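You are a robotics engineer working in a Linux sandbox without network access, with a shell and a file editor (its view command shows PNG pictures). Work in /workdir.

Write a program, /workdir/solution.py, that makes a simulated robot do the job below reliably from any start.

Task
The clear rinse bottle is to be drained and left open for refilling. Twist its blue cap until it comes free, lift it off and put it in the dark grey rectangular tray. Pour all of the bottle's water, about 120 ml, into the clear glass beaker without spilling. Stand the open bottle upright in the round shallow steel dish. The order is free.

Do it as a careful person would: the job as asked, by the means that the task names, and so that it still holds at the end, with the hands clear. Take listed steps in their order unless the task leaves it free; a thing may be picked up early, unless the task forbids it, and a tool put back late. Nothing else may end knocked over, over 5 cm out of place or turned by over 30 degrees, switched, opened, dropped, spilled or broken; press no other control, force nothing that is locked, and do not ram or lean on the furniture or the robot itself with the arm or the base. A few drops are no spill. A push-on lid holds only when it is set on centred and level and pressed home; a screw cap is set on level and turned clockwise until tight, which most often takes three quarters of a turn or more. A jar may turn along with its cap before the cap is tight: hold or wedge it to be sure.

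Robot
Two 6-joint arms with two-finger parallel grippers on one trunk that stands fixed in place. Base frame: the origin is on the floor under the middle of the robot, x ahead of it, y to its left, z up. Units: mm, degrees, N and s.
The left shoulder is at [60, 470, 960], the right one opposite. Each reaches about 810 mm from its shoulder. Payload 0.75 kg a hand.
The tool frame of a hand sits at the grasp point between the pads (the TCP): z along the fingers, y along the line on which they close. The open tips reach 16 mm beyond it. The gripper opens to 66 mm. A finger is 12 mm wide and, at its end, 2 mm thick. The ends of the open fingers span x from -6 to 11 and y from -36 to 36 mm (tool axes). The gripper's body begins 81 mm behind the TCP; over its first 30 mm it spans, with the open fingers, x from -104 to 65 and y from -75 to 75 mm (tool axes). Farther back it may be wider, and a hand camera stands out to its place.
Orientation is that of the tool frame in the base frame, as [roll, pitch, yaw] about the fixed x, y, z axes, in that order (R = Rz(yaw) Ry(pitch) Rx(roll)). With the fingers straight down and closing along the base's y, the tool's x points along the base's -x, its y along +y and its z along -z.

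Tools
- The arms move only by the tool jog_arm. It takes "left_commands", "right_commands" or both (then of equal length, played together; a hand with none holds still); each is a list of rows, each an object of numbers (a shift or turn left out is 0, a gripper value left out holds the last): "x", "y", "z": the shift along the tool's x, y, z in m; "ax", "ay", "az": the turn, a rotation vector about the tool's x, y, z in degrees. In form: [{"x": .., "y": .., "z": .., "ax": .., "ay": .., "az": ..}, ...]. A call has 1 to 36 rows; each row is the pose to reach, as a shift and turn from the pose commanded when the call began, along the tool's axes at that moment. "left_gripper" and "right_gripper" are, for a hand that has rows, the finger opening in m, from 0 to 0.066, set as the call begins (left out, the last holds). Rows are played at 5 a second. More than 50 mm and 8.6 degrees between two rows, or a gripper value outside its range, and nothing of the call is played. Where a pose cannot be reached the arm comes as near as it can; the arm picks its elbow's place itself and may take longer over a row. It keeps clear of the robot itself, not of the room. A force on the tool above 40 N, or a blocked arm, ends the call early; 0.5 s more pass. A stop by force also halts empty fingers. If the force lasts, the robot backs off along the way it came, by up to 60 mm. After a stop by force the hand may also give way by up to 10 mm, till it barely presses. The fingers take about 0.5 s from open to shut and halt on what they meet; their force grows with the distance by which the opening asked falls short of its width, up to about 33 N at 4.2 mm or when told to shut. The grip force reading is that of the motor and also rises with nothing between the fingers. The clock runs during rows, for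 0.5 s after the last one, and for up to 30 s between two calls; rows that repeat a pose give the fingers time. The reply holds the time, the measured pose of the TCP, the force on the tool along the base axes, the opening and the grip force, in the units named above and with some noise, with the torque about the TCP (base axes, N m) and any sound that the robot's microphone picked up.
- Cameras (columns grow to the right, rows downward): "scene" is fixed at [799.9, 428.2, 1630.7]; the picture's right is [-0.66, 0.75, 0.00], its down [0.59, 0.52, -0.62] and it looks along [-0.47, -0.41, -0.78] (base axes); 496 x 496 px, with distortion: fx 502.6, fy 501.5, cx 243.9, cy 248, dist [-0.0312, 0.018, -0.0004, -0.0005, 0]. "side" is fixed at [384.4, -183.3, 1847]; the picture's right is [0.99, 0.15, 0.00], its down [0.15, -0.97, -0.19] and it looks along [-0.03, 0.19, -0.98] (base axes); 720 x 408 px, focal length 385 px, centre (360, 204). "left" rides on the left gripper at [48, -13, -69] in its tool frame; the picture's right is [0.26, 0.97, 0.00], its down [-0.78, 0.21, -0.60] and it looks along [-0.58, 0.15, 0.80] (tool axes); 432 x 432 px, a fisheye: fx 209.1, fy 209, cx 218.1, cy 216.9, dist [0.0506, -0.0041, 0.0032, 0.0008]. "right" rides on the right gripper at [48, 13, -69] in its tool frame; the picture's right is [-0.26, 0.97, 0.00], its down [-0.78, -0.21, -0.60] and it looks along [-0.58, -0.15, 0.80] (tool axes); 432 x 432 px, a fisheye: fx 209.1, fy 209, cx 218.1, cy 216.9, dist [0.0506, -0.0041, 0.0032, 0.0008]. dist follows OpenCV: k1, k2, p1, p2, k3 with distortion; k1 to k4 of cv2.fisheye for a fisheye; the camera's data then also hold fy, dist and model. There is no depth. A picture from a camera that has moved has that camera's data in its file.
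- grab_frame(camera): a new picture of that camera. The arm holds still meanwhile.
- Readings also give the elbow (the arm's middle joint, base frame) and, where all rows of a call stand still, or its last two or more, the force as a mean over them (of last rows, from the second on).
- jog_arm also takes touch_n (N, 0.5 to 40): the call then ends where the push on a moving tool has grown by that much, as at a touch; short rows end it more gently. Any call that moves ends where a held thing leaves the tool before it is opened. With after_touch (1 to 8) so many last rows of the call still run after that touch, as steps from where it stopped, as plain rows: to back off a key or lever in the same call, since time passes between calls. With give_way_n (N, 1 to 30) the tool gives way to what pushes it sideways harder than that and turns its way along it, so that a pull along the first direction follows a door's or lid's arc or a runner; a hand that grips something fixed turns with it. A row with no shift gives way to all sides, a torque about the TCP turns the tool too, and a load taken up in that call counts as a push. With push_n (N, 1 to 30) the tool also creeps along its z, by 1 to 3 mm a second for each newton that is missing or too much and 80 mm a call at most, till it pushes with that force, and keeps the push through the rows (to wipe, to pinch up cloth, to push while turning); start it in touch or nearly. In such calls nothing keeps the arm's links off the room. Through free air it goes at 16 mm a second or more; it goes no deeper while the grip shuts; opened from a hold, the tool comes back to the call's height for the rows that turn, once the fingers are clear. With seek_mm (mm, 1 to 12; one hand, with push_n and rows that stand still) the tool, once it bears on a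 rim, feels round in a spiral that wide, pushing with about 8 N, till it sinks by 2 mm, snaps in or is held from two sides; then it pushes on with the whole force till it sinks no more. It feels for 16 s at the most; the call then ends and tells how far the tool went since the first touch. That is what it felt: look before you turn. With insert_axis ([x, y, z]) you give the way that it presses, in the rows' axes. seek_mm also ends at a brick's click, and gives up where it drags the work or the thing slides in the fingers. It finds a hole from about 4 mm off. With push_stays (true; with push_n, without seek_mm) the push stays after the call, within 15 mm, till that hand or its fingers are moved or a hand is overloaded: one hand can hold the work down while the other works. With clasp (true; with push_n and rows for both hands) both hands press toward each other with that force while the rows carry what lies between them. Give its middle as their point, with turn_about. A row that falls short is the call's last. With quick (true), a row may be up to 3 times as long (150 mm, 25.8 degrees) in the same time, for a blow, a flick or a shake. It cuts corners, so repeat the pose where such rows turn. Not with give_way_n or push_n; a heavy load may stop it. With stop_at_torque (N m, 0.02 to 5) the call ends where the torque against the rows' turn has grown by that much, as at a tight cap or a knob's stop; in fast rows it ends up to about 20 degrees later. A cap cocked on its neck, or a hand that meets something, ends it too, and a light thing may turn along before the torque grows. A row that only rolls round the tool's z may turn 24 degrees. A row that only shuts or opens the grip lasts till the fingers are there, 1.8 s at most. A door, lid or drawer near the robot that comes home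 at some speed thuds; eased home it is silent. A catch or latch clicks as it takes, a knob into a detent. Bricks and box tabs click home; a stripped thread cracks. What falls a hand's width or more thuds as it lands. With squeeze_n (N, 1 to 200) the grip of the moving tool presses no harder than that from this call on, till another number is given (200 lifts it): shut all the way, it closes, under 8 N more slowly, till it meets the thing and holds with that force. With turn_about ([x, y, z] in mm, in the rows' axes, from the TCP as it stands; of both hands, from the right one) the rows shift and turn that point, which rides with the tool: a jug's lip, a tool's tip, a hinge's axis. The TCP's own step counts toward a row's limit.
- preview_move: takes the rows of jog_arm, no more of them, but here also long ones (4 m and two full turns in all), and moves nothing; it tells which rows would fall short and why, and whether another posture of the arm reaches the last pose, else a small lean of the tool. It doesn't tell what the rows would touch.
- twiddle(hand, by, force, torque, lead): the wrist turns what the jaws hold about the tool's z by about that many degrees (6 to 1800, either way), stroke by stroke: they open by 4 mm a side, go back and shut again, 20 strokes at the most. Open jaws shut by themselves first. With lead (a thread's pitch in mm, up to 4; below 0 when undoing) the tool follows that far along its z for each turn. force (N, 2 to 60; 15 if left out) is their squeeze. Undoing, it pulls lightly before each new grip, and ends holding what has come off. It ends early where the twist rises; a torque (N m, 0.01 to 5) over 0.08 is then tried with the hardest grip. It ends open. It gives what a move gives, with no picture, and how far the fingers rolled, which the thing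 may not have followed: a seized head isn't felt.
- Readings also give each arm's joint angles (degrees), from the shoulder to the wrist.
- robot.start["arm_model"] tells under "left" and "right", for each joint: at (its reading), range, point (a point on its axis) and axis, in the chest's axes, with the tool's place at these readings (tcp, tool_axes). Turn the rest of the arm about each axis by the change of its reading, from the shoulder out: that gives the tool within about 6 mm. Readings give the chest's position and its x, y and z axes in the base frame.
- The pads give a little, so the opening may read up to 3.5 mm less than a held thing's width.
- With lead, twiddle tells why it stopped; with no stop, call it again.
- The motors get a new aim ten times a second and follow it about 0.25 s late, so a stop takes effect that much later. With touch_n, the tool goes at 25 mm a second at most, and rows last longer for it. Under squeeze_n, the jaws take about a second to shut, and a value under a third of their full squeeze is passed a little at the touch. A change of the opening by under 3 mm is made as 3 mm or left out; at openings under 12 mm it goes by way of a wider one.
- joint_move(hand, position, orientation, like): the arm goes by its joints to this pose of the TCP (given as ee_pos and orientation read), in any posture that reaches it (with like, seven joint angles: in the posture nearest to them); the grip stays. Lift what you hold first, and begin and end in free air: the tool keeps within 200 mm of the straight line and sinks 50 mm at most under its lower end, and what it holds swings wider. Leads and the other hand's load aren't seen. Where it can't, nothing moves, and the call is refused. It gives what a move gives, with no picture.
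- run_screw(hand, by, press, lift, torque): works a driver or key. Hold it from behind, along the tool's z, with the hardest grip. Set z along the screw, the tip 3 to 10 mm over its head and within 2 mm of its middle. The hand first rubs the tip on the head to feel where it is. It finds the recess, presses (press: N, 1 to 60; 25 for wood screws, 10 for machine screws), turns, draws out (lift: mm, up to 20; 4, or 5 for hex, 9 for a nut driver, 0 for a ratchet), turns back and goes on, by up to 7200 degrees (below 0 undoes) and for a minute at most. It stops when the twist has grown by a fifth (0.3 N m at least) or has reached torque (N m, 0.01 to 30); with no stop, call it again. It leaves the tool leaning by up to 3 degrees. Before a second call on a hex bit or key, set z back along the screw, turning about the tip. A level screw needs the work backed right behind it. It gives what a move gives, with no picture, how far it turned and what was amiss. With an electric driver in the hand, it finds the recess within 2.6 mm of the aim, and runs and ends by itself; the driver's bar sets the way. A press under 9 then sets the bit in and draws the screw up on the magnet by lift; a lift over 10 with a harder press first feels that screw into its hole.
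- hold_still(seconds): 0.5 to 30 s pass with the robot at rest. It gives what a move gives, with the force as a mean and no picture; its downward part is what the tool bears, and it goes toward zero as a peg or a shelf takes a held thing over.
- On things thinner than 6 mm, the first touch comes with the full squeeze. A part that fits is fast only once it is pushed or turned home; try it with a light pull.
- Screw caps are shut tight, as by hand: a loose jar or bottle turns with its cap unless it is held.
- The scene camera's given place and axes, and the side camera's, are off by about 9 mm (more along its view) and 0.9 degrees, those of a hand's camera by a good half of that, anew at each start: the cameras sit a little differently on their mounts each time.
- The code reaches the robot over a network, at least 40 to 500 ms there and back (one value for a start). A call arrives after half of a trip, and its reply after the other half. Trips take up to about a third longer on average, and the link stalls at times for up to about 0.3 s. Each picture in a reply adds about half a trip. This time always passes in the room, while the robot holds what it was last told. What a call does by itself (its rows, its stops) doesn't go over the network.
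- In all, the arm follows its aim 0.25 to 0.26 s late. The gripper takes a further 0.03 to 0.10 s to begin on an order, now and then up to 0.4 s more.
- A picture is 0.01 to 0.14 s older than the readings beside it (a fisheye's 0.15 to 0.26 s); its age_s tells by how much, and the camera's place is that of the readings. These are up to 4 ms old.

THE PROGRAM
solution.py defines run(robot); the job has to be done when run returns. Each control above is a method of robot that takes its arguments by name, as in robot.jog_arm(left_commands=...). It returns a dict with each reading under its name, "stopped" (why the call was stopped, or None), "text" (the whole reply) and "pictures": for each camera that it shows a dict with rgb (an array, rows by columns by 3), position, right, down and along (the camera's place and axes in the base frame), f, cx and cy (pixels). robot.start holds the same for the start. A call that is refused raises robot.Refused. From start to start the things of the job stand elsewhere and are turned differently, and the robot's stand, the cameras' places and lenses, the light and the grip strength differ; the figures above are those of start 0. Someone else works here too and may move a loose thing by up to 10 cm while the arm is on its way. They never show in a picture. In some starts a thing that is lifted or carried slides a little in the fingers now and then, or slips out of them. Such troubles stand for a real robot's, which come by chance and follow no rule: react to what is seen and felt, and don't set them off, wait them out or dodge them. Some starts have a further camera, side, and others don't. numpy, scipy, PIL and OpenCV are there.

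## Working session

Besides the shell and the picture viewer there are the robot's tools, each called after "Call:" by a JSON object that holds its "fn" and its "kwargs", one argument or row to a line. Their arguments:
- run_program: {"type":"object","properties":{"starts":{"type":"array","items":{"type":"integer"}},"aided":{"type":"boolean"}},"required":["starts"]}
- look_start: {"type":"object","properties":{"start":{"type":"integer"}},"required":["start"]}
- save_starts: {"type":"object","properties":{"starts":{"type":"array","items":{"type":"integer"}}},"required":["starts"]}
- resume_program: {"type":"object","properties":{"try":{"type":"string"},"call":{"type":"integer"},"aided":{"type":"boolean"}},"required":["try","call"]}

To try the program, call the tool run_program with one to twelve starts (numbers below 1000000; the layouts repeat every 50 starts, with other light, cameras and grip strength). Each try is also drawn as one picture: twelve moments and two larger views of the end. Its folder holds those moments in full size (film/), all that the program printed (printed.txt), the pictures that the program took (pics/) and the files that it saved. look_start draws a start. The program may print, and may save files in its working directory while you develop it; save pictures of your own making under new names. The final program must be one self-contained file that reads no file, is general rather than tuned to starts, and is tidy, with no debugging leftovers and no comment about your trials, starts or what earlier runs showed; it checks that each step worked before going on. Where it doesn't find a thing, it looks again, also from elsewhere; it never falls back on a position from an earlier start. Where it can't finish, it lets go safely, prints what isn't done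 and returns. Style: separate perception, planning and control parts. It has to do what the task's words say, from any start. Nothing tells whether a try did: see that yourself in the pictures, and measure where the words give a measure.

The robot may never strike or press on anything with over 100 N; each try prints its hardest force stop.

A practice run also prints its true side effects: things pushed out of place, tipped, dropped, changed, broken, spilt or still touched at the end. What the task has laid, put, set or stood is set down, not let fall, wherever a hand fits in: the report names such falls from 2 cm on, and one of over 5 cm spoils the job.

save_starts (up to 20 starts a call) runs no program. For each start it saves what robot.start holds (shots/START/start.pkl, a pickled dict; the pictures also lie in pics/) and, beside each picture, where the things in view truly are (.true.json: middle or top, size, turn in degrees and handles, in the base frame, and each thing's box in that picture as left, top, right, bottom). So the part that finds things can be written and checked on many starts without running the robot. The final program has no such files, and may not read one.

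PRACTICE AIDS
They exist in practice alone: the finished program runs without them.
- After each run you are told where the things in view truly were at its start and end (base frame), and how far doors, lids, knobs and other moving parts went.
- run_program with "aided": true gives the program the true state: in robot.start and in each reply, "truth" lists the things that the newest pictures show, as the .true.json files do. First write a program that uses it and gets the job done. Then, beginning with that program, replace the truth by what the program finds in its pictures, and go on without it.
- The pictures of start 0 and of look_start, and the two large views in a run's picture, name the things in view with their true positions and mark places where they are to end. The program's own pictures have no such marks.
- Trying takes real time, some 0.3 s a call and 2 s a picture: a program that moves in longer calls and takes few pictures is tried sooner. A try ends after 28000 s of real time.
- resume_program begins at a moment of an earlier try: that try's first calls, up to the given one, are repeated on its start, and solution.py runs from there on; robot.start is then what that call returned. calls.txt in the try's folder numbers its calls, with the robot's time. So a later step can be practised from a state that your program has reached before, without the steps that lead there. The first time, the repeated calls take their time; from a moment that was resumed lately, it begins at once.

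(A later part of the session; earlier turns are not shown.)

```bash
cd /workdir; ls; ls src dev runs; wc -l src/*; cat mk.sh lg.sh
```

```text
__pycache__
crops.py
dev
fing.pkl
fing.py
geo.py
lg.sh
lib.py
mk.sh
montage.py
obs.pkl
ov.py
pics
runs
shots
show.py
shw.py
solution.py
src
start0
t_ba.py
t_cap.py
t_dish.py
t_lag.py
t_lag2.py
t_mask.py
t_obs.py
truth.py
view
dev:
base.py
cam.py
e1.py
e2.py
e3.py
e4.py
edge.py
harness.py
kin.py
vis0.py
x1.py

runs:
004_start5
005_start14
005_start21
005_start5
006_start5
007_start5
008_start5
009_start5
010_start5

src:
00_head.py
10_geom.py
20_view.py
30_shapes.py
35_map.py
40_plan.py
50_arm.py
60_job.py
    8 src/00_head.py
  116 src/10_geom.py
  131 src/20_view.py
  181 src/30_shapes.py
  106 src/35_map.py
   63 src/40_plan.py
  183 src/50_arm.py
  220 src/60_job.py
 1008 total
#!/bin/bash
# mk.sh dev/xN.py  -> experiment;  mk.sh -> dev build;  mk.sh final -> clean build
if [ "$1" = final ]; then cat src/*.py > solution.py
elif [ -n "$1" ]; then cat src/[0-5]*.py "$1" dev/harness.py > solution.py
else cat src/*.py dev/harness.py > solution.py; fi
python3 -m py_compile solution.py && wc -l solution.py
#!/bin/bash
grep -v "^# \|  miss " runs/$1*/log.txt | sed 's/  */ /g' | cut -c1-${2:-200}; grep NOTE runs/$1*/log.txt | sed 's/ p\[.*NOTE/ /' | cut -c1-250
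```

```bash
cd /workdir; cat src/00_head.py src/10_geom.py src/20_view.py
```

```text
"""Open the rinse bottle, put its cap in the tray, drain it into the beaker, stand it in the dish."""
import cv2
import numpy as np
from scipy.optimize import least_squares
from scipy.spatial.transform import Rotation

UP = np.array([0.0, 0.0, 1.0])
TABLE_Z = 780.0


# --------------------------------------------------------------------------- geometry

def unit(v):
    v = np.asarray(v, float)
    return v / np.linalg.norm(v)


def wrap(degrees):
    return (degrees + 180.0) % 360.0 - 180.0


def from_rotvec(degrees):
    return cv2.Rodrigues(np.radians(np.asarray(degrees, float)))[0]


def to_rotvec(R):
    return Rotation.from_matrix(R).as_rotvec(degrees=True)


def turn(axis, degrees):
    return from_rotvec(unit(axis) * degrees)


def angle_between(a, b):
    return np.degrees(np.arccos(np.clip(unit(a) @ unit(b), -1.0, 1.0)))


def swing_onto(a, b):
    """The smallest turn that takes direction a to direction b."""
    axis = np.cross(a, b)
    return turn(axis, angle_between(a, b)) if np.linalg.norm(axis) > 1e-9 else np.eye(3)


def bearing(v):
    return np.degrees(np.arctan2(v[1], v[0]))


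def level(heading):
    return np.array([np.cos(np.radians(heading)), np.sin(np.radians(heading)), 0.0])


def at_height(p, z):
    return np.array([p[0], p[1], z], float)


def gap(a, b):
    """Distance as seen from above."""
    return float(np.hypot(a[0] - b[0], a[1] - b[1]))


def tool_axes(heading, dip, roll=0.0):
    """Fingers along `heading` and `dip` below level; at roll 0 they close level, camera underneath."""
    flat = np.array([[0.0, 0.0, 1.0], [0.0, 1.0, 0.0], [-1.0, 0.0, 0.0]])
    return turn(UP, heading) @ turn([0, 1, 0], dip) @ flat @ turn(UP, roll)


class ArmModel:
    """Kinematics of one arm in the base frame; joint angles as the robot reads them."""

    def __init__(self, model, chest):
        self.range = np.array(model["range"], float)
        points = np.array(model["point"] + [model["tcp"]], float) + chest
        axes = np.array(model["axis"], float)
        for i, angle in enumerate(model["at"]):
            if np.linalg.norm(axes[i]) > 0.5:
                back = turn(axes[i], -angle)
                points[i + 1:] = (points[i + 1:] - points[i]) @ back.T + points[i]
                axes[i + 1:] = axes[i + 1:] @ back.T
        self.shoulder = points[1]
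        self.upper = points[3] - points[1]
        self.fore = np.linalg.norm(points[5] - points[3])
        self.hand = np.linalg.norm(points[7] - points[5])
        self.sign = np.sign(axes[:, 2])

    def chain(self, q):
        """Joint axes, points on them, TCP and tool axes."""
        y, z = np.array([0.0, 1.0, 0.0]), UP
        R, p = np.eye(3), self.shoulder
        axes, points = np.zeros((7, 3)), np.zeros((7, 3))
        for j, axis, link in ((0, z * self.sign[0], 0 * z), (1, y, self.upper), (3, y, z * self.fore),
                              (4, z * self.sign[4], 0 * z), (5, y, z * self.hand), (6, z * self.sign[6], 0 * z)):
            axes[j], points[j] = R @ axis, p
            R = R @ from_rotvec(axis * q[j])
            p = p + R @ link
        return axes, points, p, R

    def forward(self, q):
        return self.chain(q)[2:]

    def torques(self, q):
        """Gravity torque on each joint (N m): of the arm's own links, and of one kilogram in the hand."""
        axes, points, p, R = self.chain(q)

        def weight(place, last):
            return (np.cross(place - points, -UP * 0.00981) * axes).sum(1) * (np.arange(7) <= last)

        own = weight(points[[1, 3]].mean(0), 1) + weight(points[[3, 5]].mean(0), 3) + 0.9 * weight(p - 125 * R[:, 2], 6)
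        return own, weight(p + R @ [30, 0, -20], 6)

    def inverse(self, p, R):
        """The postures (elbow up, either wrist) that give the pose, joint limits aside."""
        w = p - R[:, 2] * self.hand - self.shoulder
        a, b, dist = np.linalg.norm(self.upper), self.fore, np.linalg.norm(w)
        if not abs(a - b) < dist < a + b:
            return []
        bend = np.degrees(np.arccos((dist ** 2 - a ** 2 - b ** 2) / (2 * a * b)))
        lift = np.degrees(np.arccos((dist ** 2 + a ** 2 - b ** 2) / (2 * a * dist)))
        crank = angle_between(self.upper, UP)
        q1, q3 = angle_between(w, UP) - lift - crank, bend + crank
        W = (turn(UP, bearing(w)) @ turn([0, 1, 0], q1 + q3)).T @ R
        q4, q5, q6 = bearing(W[:, 2]), angle_between(W[:, 2], UP), bearing([-W[2, 0], W[2, 1]])
        s = self.sign
        return [np.array([s[0] * bearing(w), q1, 0, q3, s[4] * wrap(q4 + half), flip * q5, s[6] * wrap(q6 + half)])
                for flip, half in ((1, 0), (-1, 180))]


# --------------------------------------------------------------------------- perception: pictures

FINGER_EDGES = np.array([[[8.1, 1.8, 18.2], [17.6, 22.5, -29.0]],
                         [[6.7, 0.3, 16.7], [1.8, 0.2, 16.6]],
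                         [[-2.3, 0.6, 13.1], [-24.3, 6.6, -47.6]]])
FINGER_OUTLINE = np.array([[-45, 8, -85], [-24.3, 5, -47.6], [-3, -1, 18], [9.5, 0, 20], [19, 22, -27], [22, 40, -40],
                           [20, 90, -70], [-45, 90, -85]], float)


def sample(image, px):
    px = np.asarray(px, np.float32)
    flat = px.reshape(-1, px.shape[-2], 2)
    out = cv2.remap(image, flat[..., 0], flat[..., 1], cv2.INTER_LINEAR, borderMode=cv2.BORDER_CONSTANT)
    return out.reshape(px.shape[:-1] + image.shape[2:])


def normals_of(px):
    """Unit normals of a sampled curve, to the left of its way as seen in the picture."""
    t = np.gradient(px, axis=-2)
    t /= np.maximum(np.linalg.norm(t, axis=-1, keepdims=True), 1e-9)
    return np.stack([t[..., 1], -t[..., 0]], -1)


def response(before, middle, after, kind):
    """How much three values across an edge look like a rise, a fall, any step or a dark line."""
    if kind == "line":
        return 0.75 * np.minimum(before, after) + 0.25 * np.maximum(before, after) - middle
    return {"rise": after - before, "fall": before - after, "step": np.abs(after - before)}[kind]


def snap(image, px, normal, reach, kind):
    """Shift along each normal to the strongest edge of that kind, and the edge's strength."""
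    s = np.arange(-reach - 2.0, reach + 2.01, 0.5)
    v = sample(image, px[:, None] + normal[:, None] * s[:, None])
    wide = 4 if kind == "line" else 2
    s, n = s[4:-4], len(s)
    e = response(v[:, 4 - wide:n - 4 - wide], v[:, 4:-4], v[:, 4 + wide:n - 4 + wide], kind)
    k = np.argmax(e * (1 - 0.3 * (s / reach) ** 2), axis=1).clip(1, len(s) - 2)
    a, b, c = (e[np.arange(len(px)), k + i] for i in (-1, 0, 1))
    return s[k] + 0.5 * np.clip(0.5 * (a - c) / np.minimum(a - 2 * b + c, -1e-6), -1, 1), b


class View:
    """A picture with its camera's lens and pose."""

    def __init__(self, picture):
        self.rgb = picture["rgb"]
        self.origin = np.array(picture["position"], float)
        u, _, vt = np.linalg.svd(np.array([picture["right"], picture["down"], picture["along"]], float).T)
        self.axes = u @ vt
        self.focal = np.array([picture["f"], picture.get("fy", picture["f"])], float)
        self.centre = np.array([picture["cx"], picture["cy"]], float) - 0.5
        self.dist = np.array(picture.get("dist", np.zeros(5)), float)
        self.fisheye = picture.get("model") == "fisheye"
        colour = cv2.GaussianBlur(self.rgb.astype(np.float32), (0, 0), 0.6)
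        self.grey = np.log(colour.mean(2) + 15)
        self.blue = (colour[..., 2] - colour[..., :2].mean(2)) / 100
        self.valid = np.zeros(self.grey.shape, np.float32)
        self.valid[3:-3, 3:-3] = 1
        if self.fisheye:
            rows, cols = np.indices(self.grey.shape)
            self.valid[np.hypot(cols - self.centre[0], rows - self.centre[1]) > 1.15 * self.focal[0]] = 0

    def pixels(self, c):
        """Pixels of points given in the camera's own axes."""
        k = self.dist
        if self.fisheye:
            r = np.maximum(np.hypot(c[..., 0], c[..., 1]), 1e-9)
            t = np.minimum(np.arctan2(r, c[..., 2]), 1.7)
            t2 = t * t
            xy = c[..., :2] * (t * (1 + t2 * (k[0] + t2 * (k[1] + t2 * (k[2] + t2 * k[3])))) / r)[..., None]
        else:
            xy = c[..., :2] / np.maximum(c[..., 2:], 1.0)
            x, y = xy[..., 0], xy[..., 1]
            r2 = np.minimum(x * x + y * y, 2.0)
            g = 1 + r2 * (k[0] + r2 * (k[1] + r2 * k[4]))
            xy = np.stack([x * g + 2 * k[2] * x * y + k[3] * (r2 + 2 * x * x),
                           y * g + k[2] * (r2 + 2 * y * y) + 2 * k[3] * x * y], -1)
        return xy * self.focal + self.centre

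    def project(self, points):
        return self.pixels((np.asarray(points, float) - self.origin) @ self.axes)

    def sees(self, points):
        return sample(self.valid, self.project(np.atleast_2d(points))) > 0.99

    def plan(self, channel, xs, ys, z):
        """A channel of the picture laid out on a level plane, rows along x."""
        grid = np.stack(np.broadcast_arrays(xs[:, None], ys[None, :], float(z)), -1)
        px = self.project(grid)
        return sample(channel, px), sample(self.valid, px) > 0.99

    def hide(self, outline):
        """Leave out what lies behind a closed outline."""
        ring = np.concatenate([np.linspace(a, b, 8) for a, b in zip(outline, np.roll(outline, -1, 0))])
        px = np.round(self.project(ring)).astype(np.int32)
        cv2.fillPoly(self.valid, [px], 0)
        cv2.polylines(self.valid, [px], True, 0, 5)

    def hide_fingers(self, p, R, width):
        for side in (-1, 1):
            self.hide(p + ((FINGER_OUTLINE + [0, width / 2, 0]) * [1, side, 1]) @ R.T)


def fit_mount(view, p, R, width):
    """Pose of a hand camera in its tool frame, from the edges of the fingers in its picture."""
    origin, axes = R.T @ (view.origin - p), R.T @ view.axes
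    points, normals = [], []
    for side in (-1, 1):
        for (a, b), count, sign in zip(FINGER_EDGES, (16, 4, 16), (1, -1, -1)):
            edge = (np.linspace(a, b, count + 2)[1:-1] + [0, width / 2, 0]) * [1, side, 1]
            points.append(edge)
            normals.append(normals_of(view.pixels((edge - origin) @ axes)) * sign * side)
    points, normals = np.concatenate(points), np.concatenate(normals)
    span = np.arange(-16, 16.1, 1.0)
    shifts = np.stack(np.meshgrid(span, span[4:-4], span), -1).reshape(-1, 1, 3)
    px = view.pixels((points - origin - shifts) @ axes)
    score = np.clip(sample(view.grey, px + 2 * normals) - sample(view.grey, px - 2 * normals), -0.5, 0.8).mean(1)

    def drawn(v):
        return view.pixels((points - origin - v[:3]) @ from_rotvec(v[3:]) @ axes)

    v = np.r_[shifts[score.argmax(), 0], 0, 0, 0]
    for reach in (4, 2.5):
        shift, strength = snap(view.grey, drawn(v), normals, reach, "rise")
        found, weight = drawn(v) + normals * shift[:, None], np.clip((strength - 0.15) / 0.3, 0, 1) / 0.3
        v = least_squares(lambda v: np.r_[((drawn(v) - found) * normals).sum(1) * weight, v / [6, 6, 6, .3, .3, .3]],
                          v, loss="soft_l1").x
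    return origin + v[:3], from_rotvec(v[3:]) @ axes, score.max()
```

```bash
cd /workdir; cat src/30_shapes.py src/35_map.py
```

```text
# --------------------------------------------------------------------------- perception: things

CELL = 2.0


def arc(radius, z, start=0.0, stop=360.0, step=7.5):
    a = np.radians(np.linspace(start, stop, max(3, int(abs(stop - start) / step))))
    return np.c_[radius * np.cos(a), radius * np.sin(a), np.full(len(a), float(z))]


def cylinder_outline(eye, radius, bottom, top):
    """Silhouette of an upright cylinder."""
    facing, half = bearing(eye), np.degrees(np.arccos(min(1.0, radius / max(np.hypot(*eye[:2]), 1e-6))))
    near, far = (facing - half, facing + half), (facing + half, facing + 360 - half)
    curves = [arc(radius, top, *(far if eye[2] > top else near))]
    if half > 6:
        curves.append(arc(radius, bottom, *(near if eye[2] > bottom else far)))
        curves += [np.linspace(at_height(radius * level(a), bottom), at_height(radius * level(a), top), 8)[1:-1]
                   for a in near]
    return curves


def match(view, channel, kind, xs, ys, z, outlines, strong):
    """For each outline (points and inward normals), the share of it that shows as an edge around each cell."""
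    pad = int(max(np.abs(points).max() for points, _ in outlines) / CELL) + 2
    more = CELL * np.arange(1, pad + 1)
    image, valid = view.plan(channel, *(np.r_[v[0] - more[::-1], v, v[-1] + more] for v in (xs, ys)), z)
    valid = cv2.erode(valid.astype(np.uint8), np.ones((5, 5), np.uint8))
    stride = 2.0 if kind == "line" else 1.3
    maps = {}

    def edges(way):
        if way not in maps:
            dx, dy = stride * level(way)[:2]
            before, after = (cv2.warpAffine(image, np.float32([[1, 0, s * dy], [0, 1, s * dx]]), image.shape[::-1])
                             for s in (1, -1))
            e = np.clip(response(before, image, after, kind) / strong, -1, 1).astype(np.float32)
            e = np.where(valid, cv2.dilate(e, np.ones((2, 2), np.uint8)), np.float32(0.25))
            maps[way] = np.where(valid, e - cv2.blur(np.maximum(e, 0), (15, 15)) * 0.5, e)
        return maps[way]

    scores = np.zeros((len(outlines), len(xs), len(ys)), np.float32)
    for score, (points, normals) in zip(scores, outlines):
        for (i, j), normal in zip(np.round(points[:, :2] / CELL).astype(int) + pad, normals):
            score += edges(15 * round(bearing(normal) / 15) % 360)[i:i + len(xs), j:j + len(ys)] / len(points)
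    return scores


def rings(radius, scales):
    return [(arc(radius * s, 0)[:-1], -arc(1, 0)[:-1]) for s in scales]


class Cap:
    """Ribbed blue cylinder; its origin is its middle."""
    name, radius, height, z = "cap", 23.3, 26.0, TABLE_Z + 129
    contrast, blur = 0.12, 0.5
    steepness, least, doubt = -1.0, 0.65, 0.8

    def edges(self, view, eye):
        return [(c, view.blue, "rise") for c in cylinder_outline(eye, self.radius, -self.height / 2, self.height / 2)]

    def scores(self, view, xs, ys, z):
        blue = np.clip((view.blue - 0.08) / 0.12, 0, 1).astype(np.float32)
        return match(view, cv2.GaussianBlur(blue, (0, 0), 1.0), "rise", xs, ys, z + self.height / 2,
                     rings(self.radius, (0.9, 1.0, 1.1, 1.2)), 0.3).max(0), None


class Beaker:
    """Glass whose rim shows as a thin dark ring; its origin is the middle of the rim."""
    name, radius, z = "beaker", 34.3, TABLE_Z + 95
    contrast, blur = 0.06, 0.7
    steepness, least, doubt = 0.5, 0.75, 0.75

    def edges(self, view, eye):
        return [(arc(self.radius, 0), view.grey, "line")]

    def scores(self, view, xs, ys, z):
        return match(view, view.grey, "line", xs, ys, z, rings(self.radius, (0.92, 0.96, 1.0, 1.04, 1.08)),
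                     0.08).max(0), None


class Dish:
    """Steel dish; its origin is the middle of the rim."""
    name, radius, z = "dish", 72.0, TABLE_Z + 42
    floor_radius, depth = 65.5, 40.0
    contrast, blur = 0.08, 3.0
    steepness, least, doubt = 0.6, 0.7, 0.6

    def edges(self, view, eye):
        floor = arc(self.floor_radius, -self.depth, bearing(eye), bearing(eye) + 360)
        through = floor + (eye - floor) * self.depth / (eye[2] + self.depth)
        floor = floor[np.hypot(through[:, 0], through[:, 1]) < self.radius - 6]
        return [(c, view.grey, kind) for c, kind in ((arc(self.radius, 0), "fall"), (floor, "rise")) if len(c) > 3]

    def scores(self, view, xs, ys, z):
        scales = (0.94, 0.97, 1.0, 1.03, 1.06)
        rim = match(view, view.grey, "fall", xs, ys, z, rings(self.radius, scales), 0.2).max(0)
        floor = match(view, view.grey, "rise", xs, ys, z - self.depth, rings(self.floor_radius, scales), 0.2).max(0)
        return 0.5 * (rim + cv2.dilate(floor, np.ones((5, 5), np.uint8))), None


class Tray:
    """Dark rectangular tray; its origin is the middle of the rim."""
    name, half, height, z = "tray", np.array([107.8, 63.2, 0.0]), 25.0, TABLE_Z + 25
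    contrast, blur = 0.2, 1.5
    steepness, least, doubt = 0.6, 0.5, 0.75

    def sides(self):
        for out in np.array([[1, 0, 0], [0, 1, 0], [-1, 0, 0], [0, -1, 0]]):
            reach = np.cross(UP, out) * (self.half - 12)
            count = int(np.linalg.norm(reach) / 6)
            yield np.linspace(out * self.half - reach, out * self.half + reach, count), out

    def edges(self, view, eye):
        return [(side - UP * self.height * ((eye - side[0]) @ out > 0), view.grey, "fall") for side, out in self.sides()]

    def scores(self, view, xs, ys, z):
        points = np.concatenate([side for side, _ in self.sides()])
        normals = np.concatenate([np.tile(-out, (len(side), 1)) for side, out in self.sides()])
        yaws = np.arange(0, 180, 5.0)
        turns = [turn(UP, yaw) for yaw in yaws]
        soft = cv2.GaussianBlur(view.grey, (0, 0), 2.5)
        scores = match(view, soft, "fall", xs, ys, z, [(points @ R.T, normals @ R.T) for R in turns], 0.15)
        return scores.max(0), yaws[scores.argmax(0)]


class Sighting:
    """A shape fitted to the edges in one view: place, axes, spread of the place, and how well it fits."""

    def __init__(self, shape, view, place, axes, reaches=(9, 6, 3, 2), lean=4.0):
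        self.shape, self.view = shape, view
        x = np.r_[place, 0, 0, 0]
        for reach in reaches:
            points, found, normals, weight, shown = self.trace(x[:3], from_rotvec(x[3:]) @ axes, reach)

            def misfit(x):
                drawn = view.project(x[:3] + points @ (from_rotvec(x[3:]) @ axes).T)
                return np.r_[((drawn - found) * normals).sum(1) * weight / max(0.5, 0.2 * reach),
                             x[3:] / [lean, lean, 10], (x[:3] - place) / 25]

            fit = least_squares(misfit, x, loss="cauchy", max_nfev=12)
            x = fit.x
        self.place, self.axes = x[:3], from_rotvec(x[3:]) @ axes
        self.spread = np.linalg.inv(fit.jac.T @ fit.jac + 1e-4 * np.eye(6))[:3, :3]
        self.shown = shown.mean()
        self.quality = ((np.abs(fit.fun[:len(points)]) < 1.6) * weight).sum() / max(shown.sum(), 1)

    def trace(self, place, axes, reach):
        view, parts = self.view, []
        for points, channel, kind in self.shape.edges(view, (view.origin - place) @ axes):
            px = view.project(place + points @ axes.T)
            normals = normals_of(px)
            normals *= np.sign(((view.project(place) - px) * normals).sum(1).sum())
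            shift, strength = snap(channel, px, normals, reach, kind)
            found = px + normals * shift[:, None]
            shown = (sample(view.valid, px) > 0.99) & (sample(view.valid, found) > 0.99)
            parts.append((points, found, normals, np.clip(2 * strength / self.shape.contrast - 1, 0, 1) * shown, shown))
        return (np.concatenate(column) for column in zip(*parts))


def search(shape, view, low, high, z=None, count=3):
    """The best fits of a shape whose origin lies at its height between the corners `low` and `high`."""
    z = shape.z if z is None else z
    xs, ys = (np.arange(a, b, CELL) for a, b in zip(low[:2], high[:2]))
    score, yaws = shape.scores(view, xs, ys, z)
    sightings = []
    for _ in range(count):
        i, j = np.unravel_index(score.argmax(), score.shape)
        if score[i, j] < 0.3:
            break
        sighting = Sighting(shape, view, np.array([xs[i], ys[j], z]), turn(UP, 0 if yaws is None else yaws[i, j]),
                            (5, 3, 2))
        sighting.score = float(score[i, j])
        sightings.append(sighting)
        score[np.hypot(xs[:, None] - xs[i], ys - ys[j]) < 30] = 0
    return sightings


CAP, BEAKER, DISH, TRAY = Cap(), Beaker(), Dish(), Tray()


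# --------------------------------------------------------------------------- perception: the map

class Eye:
    """A hand camera on an arm whose joints read off by unknown amounts.

    `errors` holds the seven joint offsets, then a small turn and shift of the camera on its mount.
    """
    SPREAD = np.array([1.2, 1.2, 0.01, 1.2, 3.0, 3.0, 3.0, 0.5, 0.5, 0.5, 1.0, 1.0, 1.0])

    def __init__(self, model):
        self.model = model
        self.errors = np.zeros(13)
        self.mount = None

    def pose(self, reading):
        """Place and axes of the camera at these joint readings."""
        p, R = self.model.forward(reading + self.errors[:7])
        return p + R @ (self.mount[0] + self.errors[10:]), R @ from_rotvec(self.errors[7:10]) @ self.mount[1]

    def slopes(self, reading, point):
        """How a point that rides with the camera moves with each error."""
        axes, pivots, _, R = self.model.chain(reading + self.errors[:7])
        origin = self.pose(reading)[0]
        return np.c_[np.radians(np.cross(axes, point - pivots)).T, np.radians(np.cross(R.T, point - origin)).T, R]


class Map:
    """Places of the things on the table and the errors of both arms, adjusted together to all sightings."""

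    def __init__(self, eyes):
        self.eyes = list(eyes)
        self.places, self.heights = [], []
        self.current, self.axes = {}, {}
        self.records = []
        self.spread = np.diag(np.tile(Eye.SPREAD, len(self.eyes)) ** 2)

    def __contains__(self, shape):
        return shape in self.current

    def __getitem__(self, shape):
        return self.places[self.current[shape]].copy()

    def forget(self, shape):
        self.current.pop(shape, None)

    def record(self, sighting, index):
        view = sighting.view
        local = (sighting.place - view.origin) @ view.axes
        spread = view.axes.T @ sighting.spread @ view.axes + np.outer(local, local) * 0.012 ** 2
        return view.eye, view.reading, index, local, spread + np.eye(3) * (sighting.shape.blur ** 2 + 0.5)

    def linearise(self, record):
        """Miss, slopes over all unknowns and spread of one record, in the base frame."""
        eye, reading, index, local, spread = record
        origin, axes = eye.pose(reading)
        seen = origin + axes @ local
        slopes = np.zeros((3, 13 * len(self.eyes) + 3 * len(self.places)))
        k = 13 * self.eyes.index(eye)
        slopes[:, k:k + 13] = eye.slopes(reading, seen)
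        if index is None:
            return seen, slopes, axes @ spread @ axes.T
        k = 13 * len(self.eyes) + 3 * index
        slopes[:, k:k + 3] = -np.eye(3)
        return seen - self.places[index], slopes, axes @ spread @ axes.T

    def surprise(self, sighting):
        """How far, in standard deviations, a sighting lies from the thing's height and from its known place."""
        seen, slopes, spread = self.linearise(self.record(sighting, None))
        high = abs(seen[2] - sighting.shape.z) / np.sqrt((slopes @ self.spread @ slopes.T + spread)[2, 2] + 4)
        if sighting.shape not in self:
            return high, np.inf
        miss, slopes, spread = self.linearise(self.record(sighting, self.current[sighting.shape]))
        return high, np.sqrt(miss @ np.linalg.solve(slopes @ self.spread @ slopes.T + spread + np.eye(3), miss))

    def add(self, sighting):
        """Take a sighting in; a thing that is not where it was gets a new place."""
        shape = sighting.shape
        if self.surprise(sighting)[1] > 4.5:
            self.current[shape] = len(self.places)
            self.places.append(self.linearise(self.record(sighting, None))[0])
            self.heights.append(shape.z)
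        self.axes[shape] = sighting.axes
        self.records.append(self.record(sighting, self.current[shape]))
        self.adjust()

    def adjust(self):
        split = 13 * len(self.eyes)
        prior = np.r_[np.tile(Eye.SPREAD, len(self.eyes)), np.tile([1e3, 1e3, 1.0], len(self.places))] ** -2.0
        for sweep in range(4):
            off = np.concatenate([eye.errors for eye in self.eyes] +
                                 [UP * (p[2] - z) for p, z in zip(self.places, self.heights)])
            normal, pull = np.diag(prior), prior * off
            for record in self.records:
                miss, slopes, spread = self.linearise(record)
                weight = np.linalg.inv(spread)
                if sweep:
                    weight /= 1 + miss @ weight @ miss / 9
                normal += slopes.T @ weight @ slopes
                pull += slopes.T @ weight @ miss
            self.spread = np.linalg.inv(normal)
            step = -self.spread @ pull
            for eye, change in zip(self.eyes, step[:split].reshape(-1, 13)):
                eye.errors += change
            self.places = [p + change for p, change in zip(self.places, step[split:].reshape(-1, 3))]
```

```bash
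cd /workdir; cat src/40_plan.py src/50_arm.py
```

```text
# --------------------------------------------------------------------------- planning

BOTTLE_PROFILE = np.array([[0.0, 35.0], [88.0, 35.0], [116.0, 20.0], [136.0, 20.0]])  # height, radius
BOTTLE_HEIGHT, LIP_RADIUS = 136.0, 18.0
CAP_BELOW_MOUTH = 7.0
GRIP_HEIGHT, GRIP_DEPTH, GRIP_DIP = 82.0, 22.0, 10.0
CARRY_Z = BEAKER.z + 25
HAND_CORNERS = np.array([[x, y, z] for x, ys, z in ((4, 38, 16), (-20, 60, -50), (20, 60, -50), (0, 75, -81), (0, 75, -111),
                                                    (-102, 21, -96), (-111, 21, -117), (65, 25, -65), (65, 25, -111))
                         for y in (-ys, 0, ys)], float)


class Hold:
    """How the bottle sits in the hand: the middle of its mouth and its axis, in tool axes."""

    def __init__(self, tool, mouth, axis=UP):
        p, R = tool
        self.mouth, self.axis = (mouth - p) @ R, axis @ R

    def placed(self, tool):
        p, R = tool
        return p + R @ self.mouth, R @ self.axis

    def surface(self):
        heights = np.arange(0, BOTTLE_HEIGHT + 1, 8.0)
        skin = np.concatenate([arc(np.interp(h, *BOTTLE_PROFILE.T), h - BOTTLE_HEIGHT, step=20) for h in heights])
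        return self.mouth + skin @ swing_onto(UP, self.axis).T

    def upright(self, arm, foot, veer=0.0):
        """Tool pose that stands the bottle on `foot`, the hand pointing away from its shoulder."""
        R = tool_axes(arm.heading_to(foot) + veer, GRIP_DIP)
        R = swing_onto(R @ self.axis, UP) @ R
        return foot + UP * BOTTLE_HEIGHT - R @ self.mouth, R


def viewpoint(arm, target, distance, dip, veer=0.0):
    """Tool pose whose camera has the target in the clear part of its picture."""
    R = tool_axes(arm.heading_to(target) + veer, dip)
    return target - R @ (distance * unit([-0.17, 0, 1]) + [48, 0, -69]), R


def side_grasp(arm, cap, back=0.0, up=0.0, dip=GRIP_DIP):
    """Tool pose with the TCP `back` before the cap and `up` above it, fingers almost level."""
    heading = arm.heading_to(cap)
    return cap - level(heading) * back + UP * up, tool_axes(heading, dip)


def pouring_pose(arm, hold, beaker, roll):
    """Tool pose, rolled to its right, with the lip over the beaker and as low as bottle and hand allow."""
    points = np.vstack([hold.surface(), HAND_CORNERS])
    p = beaker
    for _ in range(4):
        heading = arm.heading_to(p)
        R = tool_axes(heading, GRIP_DIP, roll)
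        axis, forward = R @ hold.axis, level(heading - 90)
        lip = R @ hold.mouth + LIP_RADIUS * unit(np.cross(axis, np.cross(forward, UP)))
        p = beaker - forward * 8 + UP * 22 - lip
    points = p + points @ R.T
    beside = np.maximum(np.hypot(*(points - beaker)[:, :2].T) - BEAKER.radius - 10, 0)
    floor = np.maximum(beaker[2] + 14 - 2 * beside, TABLE_Z + 60)
    return p + UP * max(0.0, (floor - points[:, 2]).max()), R


# --------------------------------------------------------------------------- control: the arms

class Trouble(Exception):
    """A step could not be done."""


class Link:
    """The robot and its newest readings."""

    def __init__(self, robot):
        self.robot = robot
        self.readings = dict(robot.start)

    def call(self, name, **arguments):
        reply = getattr(self.robot, name)(**arguments)
        self.readings.update(reply)
        return reply


class Arm:
    """Moves one arm by true poses, allowing for its joint offsets and for the friction in its soft joints."""
    # Reading less aim (degrees) after a joint has turned up (first row) or down: at no load, and per N m.
    LAG = np.array([[-0.2, -0.4, 0, -0.15, -0.2, -0.2, -0.25], [0.2, 0.85, 0, 0.35, 0.2, 0.3, 0.25]])
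    LAG_PER_OWN = np.array([[0, 0.085, 0, 0.0, 0, 0.1, 0], [0, 0.21, 0, 0.12, 0, 0.3, 0]])
    LAG_PER_HELD = np.array([[0, 0.5, 0, 0.5, 1.5, 1.0, 3.0], [0, 0.65, 0, 0.65, 1.5, 1.2, 3.0]])
    LEARNING = np.array([0.4, 0.7, 0, 0.5, 0.2, 0.3, 0.2])
    OPEN = 66.0

    def __init__(self, link, name):
        self.link, self.name = link, name
        start = link.robot.start
        self.model = ArmModel(start["arm_model"][name], np.array(start["chest position"], float))
        self.eye = Eye(self.model)
        self.learnt = np.zeros((2, 7))
        self.load = 0.0
        self.aim = self.reading
        self.mount_score = 0.0

    @property
    def reading(self):
        return np.array(self.link.readings[self.name + "_joint angles"], float)

    @property
    def width(self):
        return self.link.readings[self.name + "_width"]

    @property
    def joints(self):
        return self.reading + self.eye.errors[:7]

    @property
    def pose(self):
        return self.model.forward(self.joints)

    def lag(self, q):
        own, held = self.model.torques(q)
        return self.LAG + self.LAG_PER_OWN * own + self.LAG_PER_HELD * held * self.load + self.learnt

    def heading_to(self, point):
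        return bearing(point - self.model.shoulder)

    def solve(self, p, R, near=None, least_bend=8.0):
        """True joint angles for a pose, nearest to `near` (else with the forearm unrolled); None if there are none."""
        low, high = self.model.range.T + self.eye.errors[:7]
        free = high > low
        straight = angle_between(self.model.upper, UP)
        found = [q for q in self.model.inverse(p, R)
                 if np.all((q > low + 3) & (q < high - 3) | ~free) and q[3] - straight > least_bend]
        return min(found, default=None, key=lambda q: abs(q[4]) if near is None else np.abs(q - near).sum())

    def row(self, start, aim):
        """Shift (m) and turn (degrees) from one joint aim to another, in the first one's tool axes."""
        (p0, R0), (p, R) = self.model.forward(start), self.model.forward(aim)
        return np.r_[(p - p0) @ R0 / 1000, to_rotvec(R0.T @ R)]

    def send(self, aims, grip=None):
        """Play these joint aims, a row each; returns why the robot stopped, if it did."""
        steps = []
        for start, aim in zip([self.aim] + aims, aims):
            row = self.row(start, aim)
            count = int(max(np.linalg.norm(row[:3]) / 0.046, np.linalg.norm(row[3:]) / 8.2)) + 1
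            steps += list(np.linspace(start, aim, count + 1)[1:])
        for part in np.array_split(steps, (len(steps) + 35) // 36):
            rows = [dict(zip(("x", "y", "z", "ax", "ay", "az"), self.row(self.aim, aim).tolist())) for aim in part]
            arguments = {self.name + "_commands": rows}
            if grip is not None:
                arguments[self.name + "_gripper"] = grip / 1000
            stopped = self.link.call("jog_arm", **arguments)["stopped"]
            self.aim = self.reading if stopped else part[-1]
            if stopped:
                return stopped
        return None

    def play(self, postures, learn=True):
        """Run through true postures, each joint aimed ahead by its lag; returns why it stopped, if it did.

        The aims end in the middle of the friction's play, where the joints do not creep.
        """
        last = self.reading
        lead, way, aims = last - self.aim, np.full(7, -1), []
        for q in postures:
            q = q - self.eye.errors[:7]
            lag = self.lag(q)
            for j in np.flatnonzero(np.abs(q - last) > 0.1):
                way[j], last[j] = q[j] < last[j], q[j]
                lead[j] = lag[way[j], j]
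            aims.append(q - lead)
        stopped = self.send(aims + aims[-1:] * 2 + [q - lag.mean(0)])
        if learn and not stopped:
            for j in np.flatnonzero(way >= 0):
                self.learnt[way[j], j] += self.LEARNING[j] * np.clip(self.reading[j] - q[j], -1.0, 1.0)
        return stopped

    def postures(self, poses):
        found = [self.joints]
        for p, R in poses:
            found.append(self.solve(p, R, found[-1], least_bend=3.0))
            if found[-1] is None:
                raise Trouble(f"the {self.name} arm cannot reach {np.round(p)}")
        return found[1:]

    def thread(self, postures, step=25.0, spin=6.0):
        """Even, eased steps along a chain of postures: at most `step` mm and `spin` degrees each."""
        chain = np.array([self.joints] + list(postures))
        places = np.array([self.model.forward(q)[0] for q in chain])
        costs = np.maximum(np.linalg.norm(np.diff(places, axis=0), axis=1) / step,
                           np.abs(np.diff(chain, axis=0)).sum(1) / (1.6 * spin))
        costs = np.maximum(costs, np.abs(np.diff(chain, axis=0)).max(1) / spin)
        along = np.r_[0, np.cumsum(costs + 1e-6)]
        t = np.linspace(0, 1, int(1.3 * along[-1]) + 3)[1:]
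        t = along[-1] * (t - 0.3 * np.sin(2 * np.pi * t) / (2 * np.pi))
        return list(np.array([np.interp(t, along, column) for column in chain.T]).T)

    def glide(self, p, R=None, step=25.0, spin=6.0, learn=True):
        """Go straight to a pose; returns why it stopped, if it did."""
        p0, R0 = self.pose
        change = np.zeros(3) if R is None else to_rotvec(R @ R0.T)
        count = int(max(np.linalg.norm(p - p0) / 20, np.linalg.norm(change) / 8)) + 1
        poses = [(p0 + (p - p0) * k / count, from_rotvec(change * k / count) @ R0) for k in range(1, count + 1)]
        return self.play(self.thread(self.postures(poses), step, spin), learn)

    def settle(self, p, R, step=25.0, spin=6.0, within=1.8):
        """Glide to a pose and take up what is left over."""
        for _ in range(3):
            stopped = self.glide(p, R, step, spin)
            if stopped or np.linalg.norm(self.pose[0] - p) < within:
                break
        return stopped

    def swing(self, p, R):
        """Go by the joints, in free air and with nothing that could spill; True if the arm got there."""
        q = self.solve(p, R)
        if q is None:
            return False
        aim = q - self.eye.errors[:7] - self.lag(q).mean(0)
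        place, axes = self.model.forward(aim)
        try:
            reply = self.link.call("joint_move", hand=self.name, position=place.tolist(), like=aim.tolist(),
                                   orientation=Rotation.from_matrix(axes).as_euler("xyz", degrees=True).tolist())
        except self.link.robot.Refused:
            return False
        self.aim = self.reading if reply["stopped"] else aim
        return not reply["stopped"]

    def grip(self, width):
        self.send([self.aim] * 3, grip=width)
        return self.width

    def look(self):
        """A picture from the hand camera, placed by the calibrated arm."""
        view = View(self.link.call("grab_frame", camera=self.name)["pictures"][self.name])
        if self.mount_score < 0.6 and self.width > self.OPEN - 2:
            readings = self.link.readings
            axes = Rotation.from_euler("xyz", readings[self.name + "_orientation"], degrees=True).as_matrix()
            *mount, score = fit_mount(view, np.array(readings[self.name + "_ee_pos"]), axes, self.width)
            if score > self.mount_score:
                self.eye.mount, self.mount_score = mount, score
        view.eye, view.reading = self.eye, self.reading
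        view.origin, view.axes = self.eye.pose(view.reading)
        view.hide_fingers(*self.pose, self.width)
        return view
```

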